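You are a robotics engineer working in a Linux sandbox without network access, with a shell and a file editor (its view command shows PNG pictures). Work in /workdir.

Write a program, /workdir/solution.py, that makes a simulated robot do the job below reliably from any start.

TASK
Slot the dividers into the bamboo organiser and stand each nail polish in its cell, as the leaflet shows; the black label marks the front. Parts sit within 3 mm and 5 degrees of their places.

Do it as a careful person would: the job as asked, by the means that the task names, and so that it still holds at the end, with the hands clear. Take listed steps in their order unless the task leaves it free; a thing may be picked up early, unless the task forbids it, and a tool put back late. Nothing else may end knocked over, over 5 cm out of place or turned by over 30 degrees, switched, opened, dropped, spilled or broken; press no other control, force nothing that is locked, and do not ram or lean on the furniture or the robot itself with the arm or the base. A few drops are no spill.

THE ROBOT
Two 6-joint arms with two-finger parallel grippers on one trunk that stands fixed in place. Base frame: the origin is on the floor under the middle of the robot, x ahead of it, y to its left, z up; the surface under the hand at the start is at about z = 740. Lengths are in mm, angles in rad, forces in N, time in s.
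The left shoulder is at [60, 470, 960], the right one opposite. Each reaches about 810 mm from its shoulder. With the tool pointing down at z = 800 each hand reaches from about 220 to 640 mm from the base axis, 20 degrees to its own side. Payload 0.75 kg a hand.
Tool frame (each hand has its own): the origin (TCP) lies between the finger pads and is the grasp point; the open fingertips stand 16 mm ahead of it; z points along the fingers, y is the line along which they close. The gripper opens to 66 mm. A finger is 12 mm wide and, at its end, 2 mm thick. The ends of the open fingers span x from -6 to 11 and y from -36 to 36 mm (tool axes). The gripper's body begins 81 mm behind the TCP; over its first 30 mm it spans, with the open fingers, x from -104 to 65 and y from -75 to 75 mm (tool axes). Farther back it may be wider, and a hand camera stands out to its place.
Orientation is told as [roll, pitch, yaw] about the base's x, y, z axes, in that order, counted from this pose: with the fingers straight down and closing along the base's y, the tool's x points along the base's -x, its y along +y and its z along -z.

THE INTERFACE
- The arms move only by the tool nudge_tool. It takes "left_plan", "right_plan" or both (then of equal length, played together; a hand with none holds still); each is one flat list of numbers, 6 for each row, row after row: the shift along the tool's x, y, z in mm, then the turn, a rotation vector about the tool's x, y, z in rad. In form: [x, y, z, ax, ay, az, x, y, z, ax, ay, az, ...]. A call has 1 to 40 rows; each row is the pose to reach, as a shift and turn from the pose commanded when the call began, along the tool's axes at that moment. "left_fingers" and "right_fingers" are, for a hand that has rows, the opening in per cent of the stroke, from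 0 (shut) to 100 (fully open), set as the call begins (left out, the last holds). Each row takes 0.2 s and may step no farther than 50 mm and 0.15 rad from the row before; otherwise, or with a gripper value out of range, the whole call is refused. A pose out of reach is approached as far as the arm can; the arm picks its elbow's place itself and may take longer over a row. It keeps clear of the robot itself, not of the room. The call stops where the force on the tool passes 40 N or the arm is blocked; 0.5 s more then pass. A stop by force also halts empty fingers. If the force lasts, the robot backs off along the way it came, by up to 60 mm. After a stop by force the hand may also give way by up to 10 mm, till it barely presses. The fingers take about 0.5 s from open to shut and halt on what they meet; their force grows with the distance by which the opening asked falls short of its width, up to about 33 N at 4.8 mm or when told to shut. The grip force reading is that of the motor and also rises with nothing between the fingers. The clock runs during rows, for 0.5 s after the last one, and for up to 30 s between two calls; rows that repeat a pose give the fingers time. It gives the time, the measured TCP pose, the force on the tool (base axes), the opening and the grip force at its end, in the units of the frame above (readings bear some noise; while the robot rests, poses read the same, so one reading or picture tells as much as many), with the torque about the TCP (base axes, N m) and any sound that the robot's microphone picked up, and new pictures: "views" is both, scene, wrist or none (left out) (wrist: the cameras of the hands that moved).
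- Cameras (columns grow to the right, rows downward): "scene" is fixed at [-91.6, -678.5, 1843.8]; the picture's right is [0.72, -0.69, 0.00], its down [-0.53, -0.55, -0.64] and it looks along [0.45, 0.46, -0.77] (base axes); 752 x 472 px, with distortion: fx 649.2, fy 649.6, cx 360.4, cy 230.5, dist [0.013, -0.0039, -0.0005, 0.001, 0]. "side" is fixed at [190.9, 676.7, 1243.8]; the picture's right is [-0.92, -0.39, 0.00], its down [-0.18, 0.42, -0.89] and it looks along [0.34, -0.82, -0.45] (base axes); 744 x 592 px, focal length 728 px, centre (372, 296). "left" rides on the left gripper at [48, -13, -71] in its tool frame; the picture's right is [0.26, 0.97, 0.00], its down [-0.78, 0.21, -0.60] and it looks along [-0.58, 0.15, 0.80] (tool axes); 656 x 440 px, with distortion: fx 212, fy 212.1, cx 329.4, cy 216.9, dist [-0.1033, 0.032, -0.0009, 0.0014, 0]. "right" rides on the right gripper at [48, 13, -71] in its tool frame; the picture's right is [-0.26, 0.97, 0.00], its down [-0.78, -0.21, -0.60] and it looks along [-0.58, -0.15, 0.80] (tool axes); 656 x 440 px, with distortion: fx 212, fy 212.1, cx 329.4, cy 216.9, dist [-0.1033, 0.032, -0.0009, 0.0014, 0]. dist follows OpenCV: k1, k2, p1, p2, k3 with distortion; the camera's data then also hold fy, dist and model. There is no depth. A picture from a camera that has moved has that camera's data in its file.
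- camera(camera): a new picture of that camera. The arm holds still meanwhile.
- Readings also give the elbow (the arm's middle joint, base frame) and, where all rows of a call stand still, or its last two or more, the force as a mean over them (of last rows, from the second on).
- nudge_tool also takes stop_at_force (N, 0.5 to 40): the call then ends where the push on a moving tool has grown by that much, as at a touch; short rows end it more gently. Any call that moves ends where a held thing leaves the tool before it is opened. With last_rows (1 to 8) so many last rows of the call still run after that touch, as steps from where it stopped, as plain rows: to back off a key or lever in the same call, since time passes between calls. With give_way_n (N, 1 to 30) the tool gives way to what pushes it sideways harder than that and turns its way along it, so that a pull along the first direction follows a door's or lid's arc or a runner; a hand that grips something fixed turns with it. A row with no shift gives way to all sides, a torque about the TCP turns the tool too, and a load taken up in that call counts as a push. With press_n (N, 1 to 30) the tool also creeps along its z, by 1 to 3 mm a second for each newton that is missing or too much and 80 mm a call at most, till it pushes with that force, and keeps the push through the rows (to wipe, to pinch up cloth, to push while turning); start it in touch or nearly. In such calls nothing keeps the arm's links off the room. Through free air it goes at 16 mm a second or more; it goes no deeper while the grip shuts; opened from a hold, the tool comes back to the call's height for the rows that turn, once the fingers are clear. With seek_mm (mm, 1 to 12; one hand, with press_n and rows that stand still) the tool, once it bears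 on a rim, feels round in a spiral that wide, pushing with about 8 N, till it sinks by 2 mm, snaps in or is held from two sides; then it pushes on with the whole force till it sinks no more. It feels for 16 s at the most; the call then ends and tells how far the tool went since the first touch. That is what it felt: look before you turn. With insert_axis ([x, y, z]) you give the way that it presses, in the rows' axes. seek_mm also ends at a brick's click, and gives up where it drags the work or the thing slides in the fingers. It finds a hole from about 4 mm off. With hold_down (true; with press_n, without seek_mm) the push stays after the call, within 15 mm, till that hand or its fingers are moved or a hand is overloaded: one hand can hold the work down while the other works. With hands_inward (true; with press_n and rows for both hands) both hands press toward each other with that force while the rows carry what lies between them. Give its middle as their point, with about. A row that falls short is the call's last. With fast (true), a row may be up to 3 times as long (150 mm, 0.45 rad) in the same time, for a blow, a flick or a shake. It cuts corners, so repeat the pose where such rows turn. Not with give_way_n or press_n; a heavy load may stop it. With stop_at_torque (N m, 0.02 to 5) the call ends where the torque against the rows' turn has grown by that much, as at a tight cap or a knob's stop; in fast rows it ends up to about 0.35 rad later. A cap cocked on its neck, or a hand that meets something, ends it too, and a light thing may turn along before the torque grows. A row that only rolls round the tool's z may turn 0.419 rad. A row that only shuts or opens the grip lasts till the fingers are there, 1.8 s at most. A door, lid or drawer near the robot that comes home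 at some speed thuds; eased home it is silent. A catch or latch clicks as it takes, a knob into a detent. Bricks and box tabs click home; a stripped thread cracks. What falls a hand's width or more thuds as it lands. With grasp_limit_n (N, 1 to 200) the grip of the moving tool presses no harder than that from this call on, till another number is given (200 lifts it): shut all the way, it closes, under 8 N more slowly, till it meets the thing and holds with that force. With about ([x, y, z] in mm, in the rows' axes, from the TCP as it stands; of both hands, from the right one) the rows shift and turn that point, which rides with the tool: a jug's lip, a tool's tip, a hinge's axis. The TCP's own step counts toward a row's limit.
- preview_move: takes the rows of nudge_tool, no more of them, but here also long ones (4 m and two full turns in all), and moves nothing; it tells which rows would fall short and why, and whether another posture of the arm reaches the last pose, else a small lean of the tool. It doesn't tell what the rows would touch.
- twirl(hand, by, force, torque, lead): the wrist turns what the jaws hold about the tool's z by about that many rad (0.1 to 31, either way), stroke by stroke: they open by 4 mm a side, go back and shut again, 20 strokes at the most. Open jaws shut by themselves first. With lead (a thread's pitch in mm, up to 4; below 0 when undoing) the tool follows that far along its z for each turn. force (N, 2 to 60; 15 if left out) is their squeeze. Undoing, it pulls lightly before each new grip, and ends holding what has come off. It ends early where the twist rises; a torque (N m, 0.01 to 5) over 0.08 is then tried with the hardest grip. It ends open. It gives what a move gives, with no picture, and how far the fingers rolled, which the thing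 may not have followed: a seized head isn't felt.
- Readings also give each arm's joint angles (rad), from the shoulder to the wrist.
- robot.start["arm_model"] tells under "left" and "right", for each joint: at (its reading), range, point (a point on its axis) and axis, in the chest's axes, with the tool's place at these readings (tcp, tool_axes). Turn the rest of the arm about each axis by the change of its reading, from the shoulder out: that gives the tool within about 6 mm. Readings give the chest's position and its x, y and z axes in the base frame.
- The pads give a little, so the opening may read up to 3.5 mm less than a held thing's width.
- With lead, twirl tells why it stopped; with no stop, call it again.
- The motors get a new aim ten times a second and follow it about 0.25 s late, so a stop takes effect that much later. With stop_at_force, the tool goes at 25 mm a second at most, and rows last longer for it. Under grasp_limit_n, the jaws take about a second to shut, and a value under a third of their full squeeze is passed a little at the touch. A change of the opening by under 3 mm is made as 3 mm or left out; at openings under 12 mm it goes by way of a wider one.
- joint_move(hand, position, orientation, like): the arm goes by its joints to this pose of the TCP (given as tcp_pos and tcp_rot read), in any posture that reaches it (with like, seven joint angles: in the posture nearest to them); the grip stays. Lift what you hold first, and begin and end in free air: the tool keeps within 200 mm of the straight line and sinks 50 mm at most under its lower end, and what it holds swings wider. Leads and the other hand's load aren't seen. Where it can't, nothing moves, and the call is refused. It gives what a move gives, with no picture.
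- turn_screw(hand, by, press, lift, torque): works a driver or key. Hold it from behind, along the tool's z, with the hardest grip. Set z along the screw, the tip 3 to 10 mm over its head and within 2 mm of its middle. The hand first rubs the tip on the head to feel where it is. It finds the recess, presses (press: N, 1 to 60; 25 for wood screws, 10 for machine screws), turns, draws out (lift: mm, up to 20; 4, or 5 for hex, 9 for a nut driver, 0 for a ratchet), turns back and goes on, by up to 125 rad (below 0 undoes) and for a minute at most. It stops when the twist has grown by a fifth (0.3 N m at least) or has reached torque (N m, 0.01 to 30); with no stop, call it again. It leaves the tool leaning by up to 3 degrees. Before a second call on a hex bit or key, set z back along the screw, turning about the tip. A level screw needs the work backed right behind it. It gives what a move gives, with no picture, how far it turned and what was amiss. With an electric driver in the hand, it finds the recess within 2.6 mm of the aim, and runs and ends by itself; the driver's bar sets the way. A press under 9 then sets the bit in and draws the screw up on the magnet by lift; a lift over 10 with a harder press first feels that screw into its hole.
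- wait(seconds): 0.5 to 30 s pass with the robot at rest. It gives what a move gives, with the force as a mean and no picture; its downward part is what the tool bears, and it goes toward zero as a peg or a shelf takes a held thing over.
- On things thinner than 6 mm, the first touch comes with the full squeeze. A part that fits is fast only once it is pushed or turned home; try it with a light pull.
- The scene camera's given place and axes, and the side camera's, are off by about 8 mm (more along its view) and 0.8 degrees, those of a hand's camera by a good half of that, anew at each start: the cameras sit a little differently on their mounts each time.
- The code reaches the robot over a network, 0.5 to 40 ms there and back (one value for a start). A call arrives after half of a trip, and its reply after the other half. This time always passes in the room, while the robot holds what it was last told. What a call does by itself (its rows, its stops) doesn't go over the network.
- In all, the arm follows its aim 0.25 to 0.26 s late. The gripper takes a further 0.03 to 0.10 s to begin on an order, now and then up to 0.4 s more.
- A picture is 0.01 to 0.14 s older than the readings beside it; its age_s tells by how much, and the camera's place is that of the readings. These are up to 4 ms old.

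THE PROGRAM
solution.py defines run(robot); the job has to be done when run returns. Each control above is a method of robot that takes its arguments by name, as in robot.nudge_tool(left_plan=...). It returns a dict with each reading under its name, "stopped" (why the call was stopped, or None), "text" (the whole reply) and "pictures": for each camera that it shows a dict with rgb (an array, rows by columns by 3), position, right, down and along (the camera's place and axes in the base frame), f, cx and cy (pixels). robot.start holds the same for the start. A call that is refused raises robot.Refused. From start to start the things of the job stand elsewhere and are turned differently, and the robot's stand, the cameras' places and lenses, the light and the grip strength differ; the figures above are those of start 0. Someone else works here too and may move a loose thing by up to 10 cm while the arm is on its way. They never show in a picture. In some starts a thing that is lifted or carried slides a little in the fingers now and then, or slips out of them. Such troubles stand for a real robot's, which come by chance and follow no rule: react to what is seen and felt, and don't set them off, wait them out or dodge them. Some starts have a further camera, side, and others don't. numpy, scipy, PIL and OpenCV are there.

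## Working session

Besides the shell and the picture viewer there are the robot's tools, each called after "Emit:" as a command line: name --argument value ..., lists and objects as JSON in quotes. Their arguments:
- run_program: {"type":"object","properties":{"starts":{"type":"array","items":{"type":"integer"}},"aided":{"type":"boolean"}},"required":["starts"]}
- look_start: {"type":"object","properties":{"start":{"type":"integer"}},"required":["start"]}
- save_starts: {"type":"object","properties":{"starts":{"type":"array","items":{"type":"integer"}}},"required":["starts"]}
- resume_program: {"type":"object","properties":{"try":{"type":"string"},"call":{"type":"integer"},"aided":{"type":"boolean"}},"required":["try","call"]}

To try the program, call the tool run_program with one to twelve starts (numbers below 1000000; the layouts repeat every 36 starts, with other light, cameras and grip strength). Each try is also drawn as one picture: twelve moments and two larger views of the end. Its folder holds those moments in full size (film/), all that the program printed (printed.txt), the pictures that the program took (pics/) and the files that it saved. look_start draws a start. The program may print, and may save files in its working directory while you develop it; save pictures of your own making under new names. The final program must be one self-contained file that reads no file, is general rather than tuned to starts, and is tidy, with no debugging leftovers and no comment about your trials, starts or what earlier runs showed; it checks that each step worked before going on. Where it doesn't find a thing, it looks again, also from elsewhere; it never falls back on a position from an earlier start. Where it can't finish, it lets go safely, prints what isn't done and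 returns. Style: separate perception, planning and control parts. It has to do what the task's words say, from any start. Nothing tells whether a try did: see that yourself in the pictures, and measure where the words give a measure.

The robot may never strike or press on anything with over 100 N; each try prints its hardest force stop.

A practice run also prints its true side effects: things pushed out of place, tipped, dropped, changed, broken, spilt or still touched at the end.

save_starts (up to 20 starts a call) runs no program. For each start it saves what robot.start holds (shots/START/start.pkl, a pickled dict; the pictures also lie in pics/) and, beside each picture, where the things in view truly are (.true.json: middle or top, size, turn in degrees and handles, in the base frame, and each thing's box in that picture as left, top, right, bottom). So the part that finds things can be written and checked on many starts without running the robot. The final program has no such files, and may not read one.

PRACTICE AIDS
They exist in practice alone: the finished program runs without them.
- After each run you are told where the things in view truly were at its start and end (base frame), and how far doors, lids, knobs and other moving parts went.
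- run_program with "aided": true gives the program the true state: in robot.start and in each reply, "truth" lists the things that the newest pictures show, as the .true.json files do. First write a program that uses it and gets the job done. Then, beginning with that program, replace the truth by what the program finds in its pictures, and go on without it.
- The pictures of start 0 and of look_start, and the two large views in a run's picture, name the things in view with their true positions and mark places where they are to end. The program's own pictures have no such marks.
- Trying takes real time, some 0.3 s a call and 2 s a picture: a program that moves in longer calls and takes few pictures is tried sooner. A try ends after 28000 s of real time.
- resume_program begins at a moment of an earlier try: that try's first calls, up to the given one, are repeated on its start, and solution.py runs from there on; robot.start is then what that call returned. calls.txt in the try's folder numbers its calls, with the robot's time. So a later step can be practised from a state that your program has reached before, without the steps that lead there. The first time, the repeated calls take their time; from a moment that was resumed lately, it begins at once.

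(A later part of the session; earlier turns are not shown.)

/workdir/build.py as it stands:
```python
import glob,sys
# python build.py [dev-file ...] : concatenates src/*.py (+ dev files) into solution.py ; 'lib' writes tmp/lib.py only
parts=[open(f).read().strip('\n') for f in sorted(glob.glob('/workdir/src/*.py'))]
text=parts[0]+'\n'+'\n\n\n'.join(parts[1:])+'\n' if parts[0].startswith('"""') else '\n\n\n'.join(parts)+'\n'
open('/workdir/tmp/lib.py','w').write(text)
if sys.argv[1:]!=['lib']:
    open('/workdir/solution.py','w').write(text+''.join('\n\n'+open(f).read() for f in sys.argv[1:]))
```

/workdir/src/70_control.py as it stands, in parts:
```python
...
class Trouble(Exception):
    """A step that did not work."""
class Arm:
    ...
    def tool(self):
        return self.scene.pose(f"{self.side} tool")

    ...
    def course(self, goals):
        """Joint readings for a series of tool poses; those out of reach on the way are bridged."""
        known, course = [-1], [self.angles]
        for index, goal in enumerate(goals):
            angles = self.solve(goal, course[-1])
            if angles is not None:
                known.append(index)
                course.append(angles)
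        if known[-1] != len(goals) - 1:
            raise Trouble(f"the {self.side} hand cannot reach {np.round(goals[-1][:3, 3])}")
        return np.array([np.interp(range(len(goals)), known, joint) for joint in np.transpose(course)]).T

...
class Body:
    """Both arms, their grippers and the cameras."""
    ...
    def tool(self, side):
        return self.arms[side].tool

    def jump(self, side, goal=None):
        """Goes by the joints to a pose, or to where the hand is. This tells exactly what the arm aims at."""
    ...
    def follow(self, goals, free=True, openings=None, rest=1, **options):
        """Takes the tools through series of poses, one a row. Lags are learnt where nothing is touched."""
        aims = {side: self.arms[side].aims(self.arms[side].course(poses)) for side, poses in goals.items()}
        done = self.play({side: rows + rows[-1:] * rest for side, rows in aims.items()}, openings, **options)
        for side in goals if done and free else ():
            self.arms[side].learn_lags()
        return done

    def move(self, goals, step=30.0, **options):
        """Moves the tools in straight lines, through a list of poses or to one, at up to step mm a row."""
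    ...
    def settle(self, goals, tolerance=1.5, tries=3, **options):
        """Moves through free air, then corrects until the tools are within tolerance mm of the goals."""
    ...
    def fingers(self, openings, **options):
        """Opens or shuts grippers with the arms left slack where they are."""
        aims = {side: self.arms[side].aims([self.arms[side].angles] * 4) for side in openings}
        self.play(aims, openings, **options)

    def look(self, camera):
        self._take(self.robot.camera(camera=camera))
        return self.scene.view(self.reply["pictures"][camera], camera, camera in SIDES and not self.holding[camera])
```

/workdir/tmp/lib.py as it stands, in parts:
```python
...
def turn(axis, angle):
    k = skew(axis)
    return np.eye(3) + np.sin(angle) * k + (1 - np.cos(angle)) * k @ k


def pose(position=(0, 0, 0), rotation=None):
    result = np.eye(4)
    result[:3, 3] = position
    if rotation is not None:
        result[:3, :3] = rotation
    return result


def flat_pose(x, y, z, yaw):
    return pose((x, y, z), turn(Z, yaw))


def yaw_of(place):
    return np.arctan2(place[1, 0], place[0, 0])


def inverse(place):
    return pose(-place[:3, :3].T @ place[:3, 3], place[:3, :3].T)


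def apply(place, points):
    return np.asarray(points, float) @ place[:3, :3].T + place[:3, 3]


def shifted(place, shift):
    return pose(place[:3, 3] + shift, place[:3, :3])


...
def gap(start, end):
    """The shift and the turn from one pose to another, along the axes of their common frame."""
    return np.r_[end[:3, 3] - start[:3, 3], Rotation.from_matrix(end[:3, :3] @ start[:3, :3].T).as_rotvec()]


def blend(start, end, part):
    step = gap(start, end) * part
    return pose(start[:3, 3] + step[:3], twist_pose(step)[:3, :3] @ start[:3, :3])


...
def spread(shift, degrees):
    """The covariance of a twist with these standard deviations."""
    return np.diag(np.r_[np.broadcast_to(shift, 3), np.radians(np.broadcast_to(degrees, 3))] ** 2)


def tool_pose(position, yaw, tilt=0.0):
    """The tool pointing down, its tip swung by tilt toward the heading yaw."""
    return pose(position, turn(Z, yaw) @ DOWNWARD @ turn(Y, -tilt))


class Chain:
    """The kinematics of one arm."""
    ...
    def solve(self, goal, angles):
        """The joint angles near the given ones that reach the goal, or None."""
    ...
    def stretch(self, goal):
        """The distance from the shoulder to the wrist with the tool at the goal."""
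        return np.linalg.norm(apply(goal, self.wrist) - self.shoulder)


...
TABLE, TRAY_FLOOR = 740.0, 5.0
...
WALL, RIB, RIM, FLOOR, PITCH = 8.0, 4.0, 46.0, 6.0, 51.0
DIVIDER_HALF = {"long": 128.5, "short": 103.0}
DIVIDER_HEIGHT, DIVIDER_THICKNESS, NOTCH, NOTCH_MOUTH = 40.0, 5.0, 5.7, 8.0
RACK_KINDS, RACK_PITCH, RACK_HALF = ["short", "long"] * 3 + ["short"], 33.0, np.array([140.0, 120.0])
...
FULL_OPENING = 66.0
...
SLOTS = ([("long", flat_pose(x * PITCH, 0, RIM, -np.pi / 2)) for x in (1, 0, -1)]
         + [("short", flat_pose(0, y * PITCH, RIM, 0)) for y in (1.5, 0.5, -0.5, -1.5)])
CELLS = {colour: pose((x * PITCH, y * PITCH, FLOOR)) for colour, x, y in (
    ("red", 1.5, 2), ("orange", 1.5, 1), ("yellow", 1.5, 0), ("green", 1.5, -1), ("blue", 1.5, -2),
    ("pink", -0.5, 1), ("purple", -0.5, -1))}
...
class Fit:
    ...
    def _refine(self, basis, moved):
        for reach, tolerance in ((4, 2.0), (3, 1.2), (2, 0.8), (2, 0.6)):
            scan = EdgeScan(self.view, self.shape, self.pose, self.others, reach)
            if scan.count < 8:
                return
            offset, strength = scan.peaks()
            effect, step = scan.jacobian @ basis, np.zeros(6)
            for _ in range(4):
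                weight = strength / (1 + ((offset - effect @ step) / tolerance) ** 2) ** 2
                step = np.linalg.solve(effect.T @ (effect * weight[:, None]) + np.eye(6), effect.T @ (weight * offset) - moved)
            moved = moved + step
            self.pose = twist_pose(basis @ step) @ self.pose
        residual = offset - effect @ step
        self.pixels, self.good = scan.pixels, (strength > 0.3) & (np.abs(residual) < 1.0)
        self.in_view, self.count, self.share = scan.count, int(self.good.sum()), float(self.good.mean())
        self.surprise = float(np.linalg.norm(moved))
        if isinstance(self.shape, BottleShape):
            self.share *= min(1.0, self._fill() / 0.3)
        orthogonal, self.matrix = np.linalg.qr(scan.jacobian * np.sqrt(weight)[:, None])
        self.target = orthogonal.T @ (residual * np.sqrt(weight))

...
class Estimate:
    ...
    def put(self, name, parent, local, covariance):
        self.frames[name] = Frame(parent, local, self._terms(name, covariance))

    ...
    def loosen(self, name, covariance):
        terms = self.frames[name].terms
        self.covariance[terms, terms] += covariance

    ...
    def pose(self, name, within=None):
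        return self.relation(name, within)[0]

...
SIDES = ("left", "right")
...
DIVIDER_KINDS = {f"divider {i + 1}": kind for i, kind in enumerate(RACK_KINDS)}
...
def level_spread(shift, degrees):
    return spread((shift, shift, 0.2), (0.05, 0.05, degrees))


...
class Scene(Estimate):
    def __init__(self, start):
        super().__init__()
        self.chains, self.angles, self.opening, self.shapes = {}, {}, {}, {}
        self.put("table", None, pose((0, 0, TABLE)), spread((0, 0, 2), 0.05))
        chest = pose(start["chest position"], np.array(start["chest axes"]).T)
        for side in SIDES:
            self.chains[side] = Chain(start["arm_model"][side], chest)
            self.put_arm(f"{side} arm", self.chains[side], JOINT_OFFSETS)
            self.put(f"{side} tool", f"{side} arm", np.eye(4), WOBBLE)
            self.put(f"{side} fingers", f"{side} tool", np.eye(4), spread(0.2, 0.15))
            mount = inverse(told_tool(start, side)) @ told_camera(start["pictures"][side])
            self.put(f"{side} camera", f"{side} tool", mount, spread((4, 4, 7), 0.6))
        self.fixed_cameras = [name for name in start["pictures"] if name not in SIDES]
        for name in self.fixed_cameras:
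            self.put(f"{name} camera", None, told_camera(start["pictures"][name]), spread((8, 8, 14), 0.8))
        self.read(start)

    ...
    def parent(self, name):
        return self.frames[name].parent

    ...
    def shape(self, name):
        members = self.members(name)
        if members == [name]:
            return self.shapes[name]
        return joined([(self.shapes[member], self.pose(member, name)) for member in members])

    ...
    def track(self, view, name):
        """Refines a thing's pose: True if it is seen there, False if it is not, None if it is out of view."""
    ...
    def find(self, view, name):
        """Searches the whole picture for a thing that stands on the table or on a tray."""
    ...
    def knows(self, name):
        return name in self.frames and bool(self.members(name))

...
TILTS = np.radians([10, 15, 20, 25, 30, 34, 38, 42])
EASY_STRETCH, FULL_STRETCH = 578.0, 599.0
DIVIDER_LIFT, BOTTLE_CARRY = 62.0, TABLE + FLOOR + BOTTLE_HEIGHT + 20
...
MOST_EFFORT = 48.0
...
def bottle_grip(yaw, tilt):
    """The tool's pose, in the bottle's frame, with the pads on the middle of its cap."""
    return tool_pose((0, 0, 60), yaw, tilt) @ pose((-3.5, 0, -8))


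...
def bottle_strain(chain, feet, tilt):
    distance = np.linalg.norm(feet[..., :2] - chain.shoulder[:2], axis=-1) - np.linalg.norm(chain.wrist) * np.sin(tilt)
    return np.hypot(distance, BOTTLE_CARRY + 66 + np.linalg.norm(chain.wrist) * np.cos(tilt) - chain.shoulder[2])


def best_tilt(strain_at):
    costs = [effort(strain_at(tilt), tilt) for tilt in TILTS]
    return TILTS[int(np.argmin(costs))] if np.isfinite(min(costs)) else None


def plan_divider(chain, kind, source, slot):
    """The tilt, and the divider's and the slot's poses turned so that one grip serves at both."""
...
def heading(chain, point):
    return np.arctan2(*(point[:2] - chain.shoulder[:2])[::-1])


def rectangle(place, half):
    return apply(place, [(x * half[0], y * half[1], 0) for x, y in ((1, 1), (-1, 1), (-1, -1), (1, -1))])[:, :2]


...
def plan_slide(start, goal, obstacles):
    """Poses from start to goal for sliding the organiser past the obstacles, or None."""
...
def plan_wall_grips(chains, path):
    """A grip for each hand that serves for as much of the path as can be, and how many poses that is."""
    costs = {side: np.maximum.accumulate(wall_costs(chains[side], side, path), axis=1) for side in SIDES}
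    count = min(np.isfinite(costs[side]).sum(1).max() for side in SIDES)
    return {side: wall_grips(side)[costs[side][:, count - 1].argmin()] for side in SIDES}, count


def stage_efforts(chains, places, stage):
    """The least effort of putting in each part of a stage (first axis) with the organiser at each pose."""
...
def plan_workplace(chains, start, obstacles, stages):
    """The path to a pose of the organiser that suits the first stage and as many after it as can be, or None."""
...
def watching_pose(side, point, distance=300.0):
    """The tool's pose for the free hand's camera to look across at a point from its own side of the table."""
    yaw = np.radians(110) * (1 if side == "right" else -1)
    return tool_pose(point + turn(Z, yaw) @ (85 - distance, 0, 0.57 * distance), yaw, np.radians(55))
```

```bash
cd /workdir; cat > src/80_job.py <<'E'
# --------------------------------------------------------------------------------------------------
# Control, part 2: the job, step by step.
# --------------------------------------------------------------------------------------------------

SAFE_HEIGHT = TABLE + 130
SIGN = {"left": 1, "right": -1}
OTHER = {"left": "right", "right": "left"}


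def survey_pose(side, x=400, y=190, z=1040, yaw=0.0):
    return tool_pose((x, SIGN[side] * y, z), SIGN[side] * yaw, np.radians(30))


def misfit(place, target, half):
    """How far a divider is off a pose: along itself, and sideways and upward at its two ends."""
    ends = apply(inverse(target) @ place, [(-half, 0, -DIVIDER_HEIGHT), (half, 0, -DIVIDER_HEIGHT)])
    return ends[:, 0].mean(), ends[:, 1], ends[:, 2] + DIVIDER_HEIGHT


class Job:
    def __init__(self, robot):
        self.scene = Scene(robot.start)
        self.body = Body(robot, self.scene)
        self.tray = None

    # Looking

    def see(self, view, name):
        seen = self.scene.track(view, name) if self.scene.knows(name) else False
        return self.scene.find(view, name) if seen is False and self.is_loose(name) else bool(seen)

    def is_loose(self, name):
        return not self.scene.knows(name) or self.scene.parent(name) == "table"

    def observe(self, cameras, names):
        """Takes a picture with each camera and refines the named things; gives those that were seen."""
        seen = set()
        for camera in cameras:
            view = self.body.look(camera)
            seen |= {name for name in names if self.see(view, name)}
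        return seen

    def survey(self):
        for side in SIDES:
            self.body.jump(side, survey_pose(side))
        wanted = ["organiser", "rack"] + list(CELLS)
        for x, y, z, yaw in ((400, 190, 1040, 0), (440, 260, 1000, -0.4), (330, 160, 1080, 0.2)):
            self.body.move({side: survey_pose(side, x, y, z, yaw) for side in SIDES},
                           openings={side: FULL_OPENING for side in SIDES})
            self.observe(["left"], wanted[:2])
            self.observe(["right"], wanted[:1] + wanted[2:])
            if all(map(self.scene.knows, wanted)):
                break
        else:
            raise Trouble("not found: " + ", ".join(name for name in wanted if not self.scene.knows(name)))
        feet = np.array([self.scene.pose(colour)[:2, 3] for colour in CELLS])
        self.tray = rectangle(pose((*(feet.max(0) + feet.min(0)) / 2, 0)), np.ptp(feet, axis=0) / 2 + 41)

    def obstacles(self):
        return [rectangle(self.scene.pose("rack"), RACK_HALF), self.tray]

    # Moving

    def within_reach(self, side, goal):
        """The pose, leant away from the shoulder by as little as brings it within reach."""
        chain = self.scene.chains[side]
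        axis = turn(Z, heading(chain, goal[:3, 3])) @ -Y
        leant = (pose(goal[:3, 3], turn(axis, angle) @ goal[:3, :3]) for angle in np.radians(np.arange(0, 40)))
        return next((place for place in leant if chain.stretch(place) < FULL_STRETCH), goal)

    def travel(self, goals, height=SAFE_HEIGHT, **options):
        """Takes hands to poses by way of a safe height."""
        routes = {}
        for side, goal in goals.items():
            start = self.body.tool(side)
            far = np.linalg.norm(gap(start, goal)[[0, 1, 3, 4, 5]] * (1, 1, 100, 100, 100)) > 15
            routes[side] = [self.within_reach(side, shifted(place, Z * (height - place[2, 3])))
                            for place in (start, goal) if far and place[2, 3] < height - 3] + [goal]
        if not self.body.settle(routes, **options):
            raise Trouble("a hand was stopped on its way")

    # Sliding the organiser

    def slide(self, goal, tolerance=6.0):
        body, scene = self.body, self.scene
        for _ in range(6):
            start = scene.pose("organiser")
            if np.linalg.norm(gap(start, goal) * Chain.LEVER) < tolerance:
                return
            path = plan_slide(start, goal, self.obstacles())
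            if path is None:
                raise Trouble("no free way for the organiser")
            grips, count = plan_wall_grips(scene.chains, path)
            self.travel({side: self.within_reach(side, shifted(start @ grips[side], Z * 50)) for side in SIDES},
                        tries=0, openings={side: 38 for side in SIDES})
            if not self.observe(SIDES, ["organiser"]):
                raise Trouble("the organiser is not seen")
            if np.linalg.norm(gap(start, scene.pose("organiser")) * Chain.LEVER) > 15:
                continue
            start = scene.pose("organiser")
            body.settle({side: shifted(start @ grips[side], Z * 26) for side in SIDES}, tolerance=3)
            body.settle({side: start @ grips[side] for side in SIDES}, tolerance=3, tries=1, step=12)
            body.fingers({side: 0 for side in SIDES})
            grips = {side: scene.pose(f"{side} tool", "organiser") for side in SIDES}
            if all(7 < scene.opening[side] < 15 for side in SIDES):
                places = [blend(a, b, part) for a, b in zip([start, *path[1:]], path[1:count]) for part in (0.5, 1)]
                body.follow({side: [place @ grips[side] for place in places] for side in SIDES}, free=False, rest=2)
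            body.fingers({side: 38 for side in SIDES})
            moved = blend(*[body.tool(side) @ inverse(grips[side]) for side in SIDES], 0.5)
            scene.place("organiser", "table", flat_pose(*moved[:2, 3], start[2, 3], yaw_of(moved)), level_spread(5, 2))
            body.move({side: self.within_reach(side, shifted(body.tool(side), Z * 70)) for side in SIDES})
            self.observe(SIDES, ["organiser"])
        raise Trouble("the organiser does not slide to where it is wanted")

    def prepare(self, stages):
        """Slides the organiser to where the first of these stages can be done, unless it stands well."""
        start = self.scene.pose("organiser")
        if stage_efforts(self.scene.chains, start, stages[0]).max() > MOST_EFFORT:
            path = plan_workplace(self.scene.chains, start, self.obstacles(), stages)
            if path is None:
                raise Trouble("no place for the organiser within reach")
            self.slide(path[-1], tolerance=10.0)

    # Dividers

    def take_divider(self, name, slot):
        body, scene, kind = self.body, self.scene, DIVIDER_KINDS[name]
        plan = plan_divider(scene.chains["left"], kind, scene.pose(name), scene.pose("organiser") @ slot)
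        if plan is None:
            raise Trouble(f"{name} is out of reach")
        grip, source_half, slot_half = plan
        self.travel({"left": self.within_reach("left", shifted(scene.pose(name) @ source_half @ grip, Z * 70)),
                     "right": watching_pose("right", (scene.pose("organiser") @ slot)[:3, 3] + Z * 20)},
                    tries=0, openings={"left": 22, "right": FULL_OPENING})
        self.observe(["left"], ["rack"])
        body.settle({"left": shifted(scene.pose(name) @ source_half @ grip, Z * 25)}, tolerance=2.5)
        body.settle({"left": scene.pose(name) @ source_half @ grip}, step=10, tries=1)
        body.fingers({"left": 0})
        if not 1 < scene.opening["left"] < 7:
            raise Trouble(f"{name} is not in the fingers")
        held = scene.pose("left fingers") @ np.eye(4)
        local = inverse(held) @ scene.pose(name) @ source_half
        local = pose(local[:3, 3] * (1, 0, 1), turn(Y, np.arctan2(-local[2, 0], local[0, 0])))
        scene.put(name, "left fingers", local, spread((1.5, 0.3, 1.2), (0.7, 0.7, 0.3)))
        body.holding["left"] = True
        body.move({"left": shifted(body.tool("left"), Z * DIVIDER_LIFT)}, step=15)
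        return slot @ slot_half

    def tool_for(self, name, side, place):
        """The tool's pose that puts a held thing at a pose in the organiser."""
        return self.scene.pose("organiser") @ place @ self.scene.pose(f"{side} tool", name)

    def put_divider(self, name, slot):
        body, scene, half = self.body, self.scene, DIVIDER_HALF[DIVIDER_KINDS[name]]
        hover = shifted(slot, Z * (DIVIDER_HEIGHT + 7))
        self.travel({"left": self.tool_for(name, "left", shifted(hover, Z * 10))}, height=TABLE + RIM + 58, tries=0)
        self.observe(SIDES, ["organiser", name])
        for attempt in range(6):
            body.move({"left": self.tool_for(name, "left", hover)}, step=8)
            if attempt == 1:
                self.observe(SIDES, ["organiser", name])
            along, across, up = misfit(scene.pose(name, "organiser"), hover, half)
            print("  hover", np.round(along, 2), across.round(2), up.round(2))
            if attempt >= 1 and abs(along) < 0.8 and np.abs(across).max() < 0.7 and np.abs(up).max() < 2.5:
                break
        for height in (26, 0):
            body.move({"left": self.tool_for(name, "left", shifted(slot, Z * height))}, step=6, free=False)
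            along, across, up = misfit(scene.pose(name, "organiser"), slot, half)
            print("  down", height, np.round(along, 2), across.round(2), up.round(2), body.reply["left_ft_force"])
            for _ in range(3):
                if up.mean() < height + 2.5:
                    break
                base = self.tool_for(name, "left", shifted(slot, Z * (up.mean() - 10)))
                centre = scene.pose("organiser") @ slot
                wiggle = [centre @ flat_pose(2 * np.sin(t * 0.9), 3 * np.sin(t * 0.5), 0, 0.02 * np.sin(t * 0.73)) @ inverse(centre) @ base
                          for t in np.arange(0, 4 * np.pi + 0.1, 0.7)]
                body.follow({"left": wiggle + [base]}, free=False)
                along, across, up = misfit(scene.pose(name, "organiser"), slot, half)
                print("  wiggled", np.round(along, 2), across.round(2), up.round(2), body.reply["left_ft_force"])
        body.fingers({"left": 18})
        body.holding["left"] = False
        scene.put(name, "organiser", slot, spread((0.4, 0.3, 3), (0.3, 1.5, 0.2)))
        scene.loosen("organiser", level_spread(1.5, 0.5))
        body.move({"left": self.within_reach("left", shifted(body.tool("left"), Z * 80))}, step=20)
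        seen = self.observe(["right"], ["organiser", name])
        print("  seated", seen, misfit(scene.pose(name, "organiser"), slot, half))

    # Bottles

    def take_bottle(self, colour):
        body, scene, chain = self.body, self.scene, self.scene.chains["right"]
        cell = (scene.pose("organiser") @ CELLS[colour])[:3, 3]
        foot = scene.pose(colour)[:3, 3]
        tilt = best_tilt(lambda t: max(bottle_strain(chain, point, t) for point in (foot, cell)))
        tilt = TILTS[-1] if tilt is None else max(tilt, np.radians(20))
        grip = bottle_grip(heading(chain, foot), tilt)
        self.travel({"right": self.within_reach("right", shifted(pose(foot) @ grip, Z * 65)),
                     "left": watching_pose("left", cell + Z * 50)}, tries=0, openings={"right": 44, "left": FULL_OPENING})
        self.observe(["right"], [colour])
        foot = scene.pose(colour)[:3, 3]
        body.settle({"right": shifted(pose(foot) @ grip, Z * 30)}, tolerance=2.5)
        body.settle({"right": pose(foot) @ grip}, step=10, tries=1)
        body.fingers({"right": 0})
        if not 12 < scene.opening["right"] < 21:
            raise Trouble(f"the {colour} bottle is not in the fingers")
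        local = scene.pose(colour, "right fingers")
        local[1, 3] -= apply(local, Z * 60)[1]
        scene.put(colour, "right fingers", local, spread((2, 2, 1.5), (1.5, 1.5, 0)))
        body.holding["right"] = True

    def put_bottle(self, colour):
        body, scene, chain = self.body, self.scene, self.scene.chains["right"]

        def tool_at(height):
            foot = (scene.pose("organiser") @ CELLS[colour])[:3, 3] + Z * height
            held = scene.pose("right tool", colour)
            return flat_pose(*foot, heading(chain, foot) - np.arctan2(held[1, 2], held[0, 2])) @ held

        carry = BOTTLE_CARRY + scene.pose("right tool", colour)[2, 3]
        self.travel({"right": tool_at(RIM + 4)}, height=carry, tries=0)
        self.observe(SIDES, ["organiser", colour])
        body.settle({"right": tool_at(RIM)}, tolerance=2)
        body.settle({"right": tool_at(7)}, tolerance=1.0, step=10)
        print("  low", scene.pose(colour, "organiser")[:3, 3] - CELLS[colour][:3, 3])
        body.move({"right": tool_at(-2)}, step=5, free=False)
        print("  down", scene.pose(colour, "organiser")[:3, 3] - CELLS[colour][:3, 3])
        body.fingers({"right": 32})
        body.holding["right"] = False
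        scene.put(colour, "organiser", CELLS[colour], spread((2.5, 2.5, 0.3), (0.5, 0.5, 0)))
        body.move({"right": self.within_reach("right", shifted(body.tool("right"), Z * 70))}, step=15)
        seen = self.observe(SIDES, ["organiser", colour])
        print("  stands", seen, scene.pose(colour, "organiser")[:3, 3] - CELLS[colour][:3, 3])

    def do(self):
        self.survey()
        home = self.scene.pose("organiser")
        for kind, slot in SLOTS:
            self.prepare(["long", "short", "bottles"][kind == "short":])
            name = next(name for name in DIVIDER_KINDS if DIVIDER_KINDS[name] == kind and self.scene.parent(name) == "rack")
            self.put_divider(name, self.take_divider(name, slot))
        for colour in CELLS:
            self.prepare(["bottles"])
            self.take_bottle(colour)
            self.put_bottle(colour)
        self.slide(home)
        self.travel({side: survey_pose(side) for side in SIDES}, tries=0)


def run(robot):
    job = Job(robot)
    try:
        job.do()
    except Trouble as trouble:
        print("Not done:", trouble)
E
cat > dev/hooks.py <<'E'
# ---- development hooks (not part of the final program)
import pickle as _pk, os as _os, copy as _copy, time as _time, traceback as _tb
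np.set_printoptions(precision=2,suppress=True,linewidth=200)
_S=dict(n=0,log=[],looks=[],fits=[],truth=None,moves=[])
class _Robot:
    def __init__(s,r): s.r=r; s.start=r.start; s.Refused=r.Refused
    def __getattr__(s,k):
        f=getattr(s.r,k)
        def g(**kw):
            o=f(**kw); _S['n']+=1
            _S['log'].append((k,kw,{a:b for a,b in o.items() if a!='pictures'}))
            if o.get('truth'): _S['truth']=o['truth']
            if o.get('stopped') or 'out of reach' in o['text'] or 'sound' in o['text'] or 'heard' in o['text']: print('[%d] !!'%_S['n'],k,o['stopped'],[l for l in o['text'].split('\n') if not l.startswith(('left_','right_','chest','time'))and 'joints allow' not in l])
            return o
        return g
def _flush():
    if _S['fits']:
        v=_S['fits'][0][0]; im=cv2.resize(v.rgb[:,:,::-1].astype(np.uint8),None,fx=1.5,fy=1.5,interpolation=cv2.INTER_CUBIC); txt=''
        for _,name,f in _S['fits']:
            txt+=' %s %.2f/%d s%.1f'%(name[:3]+name[-1],f.share,f.in_view,getattr(f,'surprise',-1))
            for p,g in zip(getattr(f,'pixels',[]),getattr(f,'good',[])): cv2.circle(im,tuple(int(round(16*c)) for c in (p+.5)*1.5-.5),14,(255,0,0) if g else (0,0,255),-1,cv2.LINE_AA,4)
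        cv2.putText(im,'%d'%v.n+txt[:110],(5,im.shape[0]-8),0,0.55,(0,255,255),1,cv2.LINE_AA); cv2.imwrite('d%03d.jpg'%v.n,im,[1,88])
        print('   [%d] %s:%s'%(v.n,v.camera[:5],txt[:200]))
    _S['fits']=[]
_fit=Scene.fit
def _fit2(self,view,name):
    f=_fit(self,view,name)
    if _S['fits'] and _S['fits'][0][0] is not view: _flush()
    _S['fits'].append((view,name,f)); return f
Scene.fit=_fit2
_look=Body.look
def _look2(self,camera):
    _flush(); v=_look(self,camera); v.n=_S['n']
    sc=_copy.copy(self.scene); sc.frames={k:_copy.copy(f) for k,f in sc.frames.items()}; sc.covariance=sc.covariance.copy()
    for k in ('angles','opening','shapes'): setattr(sc,k,dict(getattr(sc,k)))
    _S['looks'].append((v.n,camera,{k:(dict(vars(f),chain=None),type(f).__name__) for k,f in sc.frames.items()},sc.covariance.astype(np.float32),sc.angles,sc.opening,list(sc.shapes)))
    return v
Body.look=_look2
_follow=Body.follow
def _follow2(self,goals,free=True,**kw):
    _flush(); n0=_S['n']; want={s:self.arms[s].solve(g[-1]) if len(g)<6 else self.arms[s].course(g)[-1] for s,g in goals.items()}; q0={s:self.arms[s].angles for s in goals}
    r=_follow(self,goals,free,**kw)
    for s,g in goals.items():
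        a=self.arms[s]; _S['moves'].append((_S['n'],s,free,q0[s],want[s],a.angles,a.aim,a.way,gap(g[-1],a.tool)))
    return r
Body.follow=_follow2
def _wrap(name):
    f=getattr(Job,name)
    def g(self,*a,**k):
        _flush(); print('[%d] t=%.0f %s'%(_S['n'],self.body.reply['time'],name),*[x for x in a if isinstance(x,(str,list))])
        try: return f(self,*a,**k)
        finally: _flush()
    setattr(Job,name,g)
for _n in ('survey','slide','take_divider','put_divider','take_bottle','put_bottle'):
    if hasattr(Job,_n): _wrap(_n)
_run=run
def run(robot):
    t=_time.time(); c=_time.process_time()
    try: _run(_Robot(robot))
    except Exception: print(_tb.format_exc())
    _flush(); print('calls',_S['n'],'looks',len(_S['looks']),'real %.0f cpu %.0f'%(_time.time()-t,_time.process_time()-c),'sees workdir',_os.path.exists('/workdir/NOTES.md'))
    _pk.dump(dict(start={k:v for k,v in robot.start.items() if k!='pictures'},log=_S['log'],looks=_S['looks'],moves=_S['moves']),open('log.pkl','wb'))
E
python build.py dev/hooks.py; python -c "import solution"
```

```text
(no output)
```

Emit:
run_program --starts '[4]' --aided true

```text
start 4: the program ran to its end; ended at 4 s after 4 calls; force stops 0; side effects: none; picture: runs/006_start4/film.png
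truly, at the start (base frame, mm): long divider middle [568.0, 340.0, 765.0], turned -5.0 degrees; long divider middle [562.0, 274.0, 765.0], turned -5.0 degrees; long divider middle [557.0, 209.0, 765.0], turned -5.0 degrees; short divider middle [571.0, 373.0, 765.0], turned -5.0 degrees; short divider middle [565.0, 307.0, 765.0], turned -5.0 degrees; short divider middle [560.0, 242.0, 765.0], turned -5.0 degrees; short divider middle [554.0, 176.0, 765.0], turned -5.0 degrees; nail polish bottle middle [592.0, -337.0, 784.0], turned -90.0 degrees; nail polish bottle middle [528.0, -263.0, 784.0], turned -90.0 degrees; nail polish bottle middle [464.0, -337.0, 784.0], turned -90.0 degrees; nail polish bottle middle [656.0, -263.0, 784.0], turned -90.0 degrees; nail polish bottle middle [464.0, -263.0, 784.0], turned -90.0 degrees; nail polish bottle middle [528.0, -337.0, 784.0], turned -90.0 degrees; nail polish bottle middle [592.0, -263.0, 784.0], turned -90.0 degrees; bamboo organiser middle [540.0, -40.0, 763.0], turned -90.0 degrees; white tray middle [560.0, -300.0, 745.0], turned -90.0 degrees
truly, at the end (base frame, mm): long divider middle [568.0, 340.0, 765.0], turned -5.0 degrees; long divider middle [562.0, 274.0, 765.0], turned -5.0 degrees; long divider middle [557.0, 209.0, 765.0], turned -5.0 degrees; short divider middle [571.0, 373.0, 765.0], turned -5.0 degrees; short divider middle [565.0, 307.0, 765.0], turned -5.0 degrees; short divider middle [560.0, 242.0, 765.0], turned -5.0 degrees; short divider middle [554.0, 176.0, 765.0], turned -5.0 degrees; nail polish bottle middle [592.0, -337.0, 784.0], turned -90.0 degrees; nail polish bottle middle [528.0, -263.0, 784.0], turned -90.0 degrees; nail polish bottle middle [464.0, -337.0, 784.0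], turned -90.0 degrees; nail polish bottle middle [656.0, -263.0, 784.0], turned -90.0 degrees; nail polish bottle middle [464.0, -263.0, 784.0], turned -90.0 degrees; nail polish bottle middle [528.0, -337.0, 784.0], turned -90.0 degrees; nail polish bottle middle [592.0, -263.0, 784.0], turned -90.0 degrees; divider tray middle [562.0, 274.0, 749.0], turned -95.0 degrees; white tray middle [560.0, -300.0, 745.0], turned -90.0 degrees
[0] t=0 survey
Traceback (most recent call last):
  File "solution.py", line 1551, in run
    try: _run(_Robot(robot))
         ~~~~^^^^^^^^^^^^^^^
  File "solution.py", line 1488, in run
    job.do()
    ~~~~~~^^
  File "solution.py", line 1471, in do
    self.survey()
    ~~~~~~~~~~~^^
  File "solution.py", line 1543, in g
    try: return f(self,*a,**k)
                ~^^^^^^^^^^^^^
  File "solution.py", line 1286, in survey
    self.observe(["left"], wanted[:2])
    ~~~~~~~~~~~~^^^^^^^^^^^^^^^^^^^^^^
  File "solution.py", line 1275, in observe
    view = self.body.look(camera)
  File "solution.py", line 1525, in _look2
    _flush(); v=_look(self,camera); v.n=_S['n']
                ~~~~~^^^^^^^^^^^^^
  File "solution.py", line 1233, in look
    self._take(self.robot.camera(camera=camera))
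    ~~~~~~~~~~^^^^^^^^^^^^^^^^^^^^^^^^^^^^^^^^^^
  File "solution.py", line 1161, in _take
    self.scene.read(reply)
    ~~~~~~~~~~~~~~~^^^^^^^
  File "solution.py", line 767, in read
    angles = np.array(reply[f"{side}_joint angles"])[Chain.JOINTS]
                      ~~~~~^^^^^^^^^^^^^^^^^^^^^^^^
KeyError: 'left_joint angles'

calls 4 looks 0 real 3 cpu 0 sees workdir True
```

```bash
cd /workdir && ls && wc -l src/*.py dev/*.py
```

```text
build.py
dev
pics
runs
shots
solution.py
src
start0
tmp
  149 src/10_geometry.py
  200 src/20_models.py
  260 src/30_vision.py
  103 src/40_estimate.py
  166 src/50_scene.py
  170 src/60_planning.py
  174 src/70_control.py
  254 src/80_job.py
  296 dev/core.py
   62 dev/hooks.py
   48 dev/kin0.py
 1882 total
```

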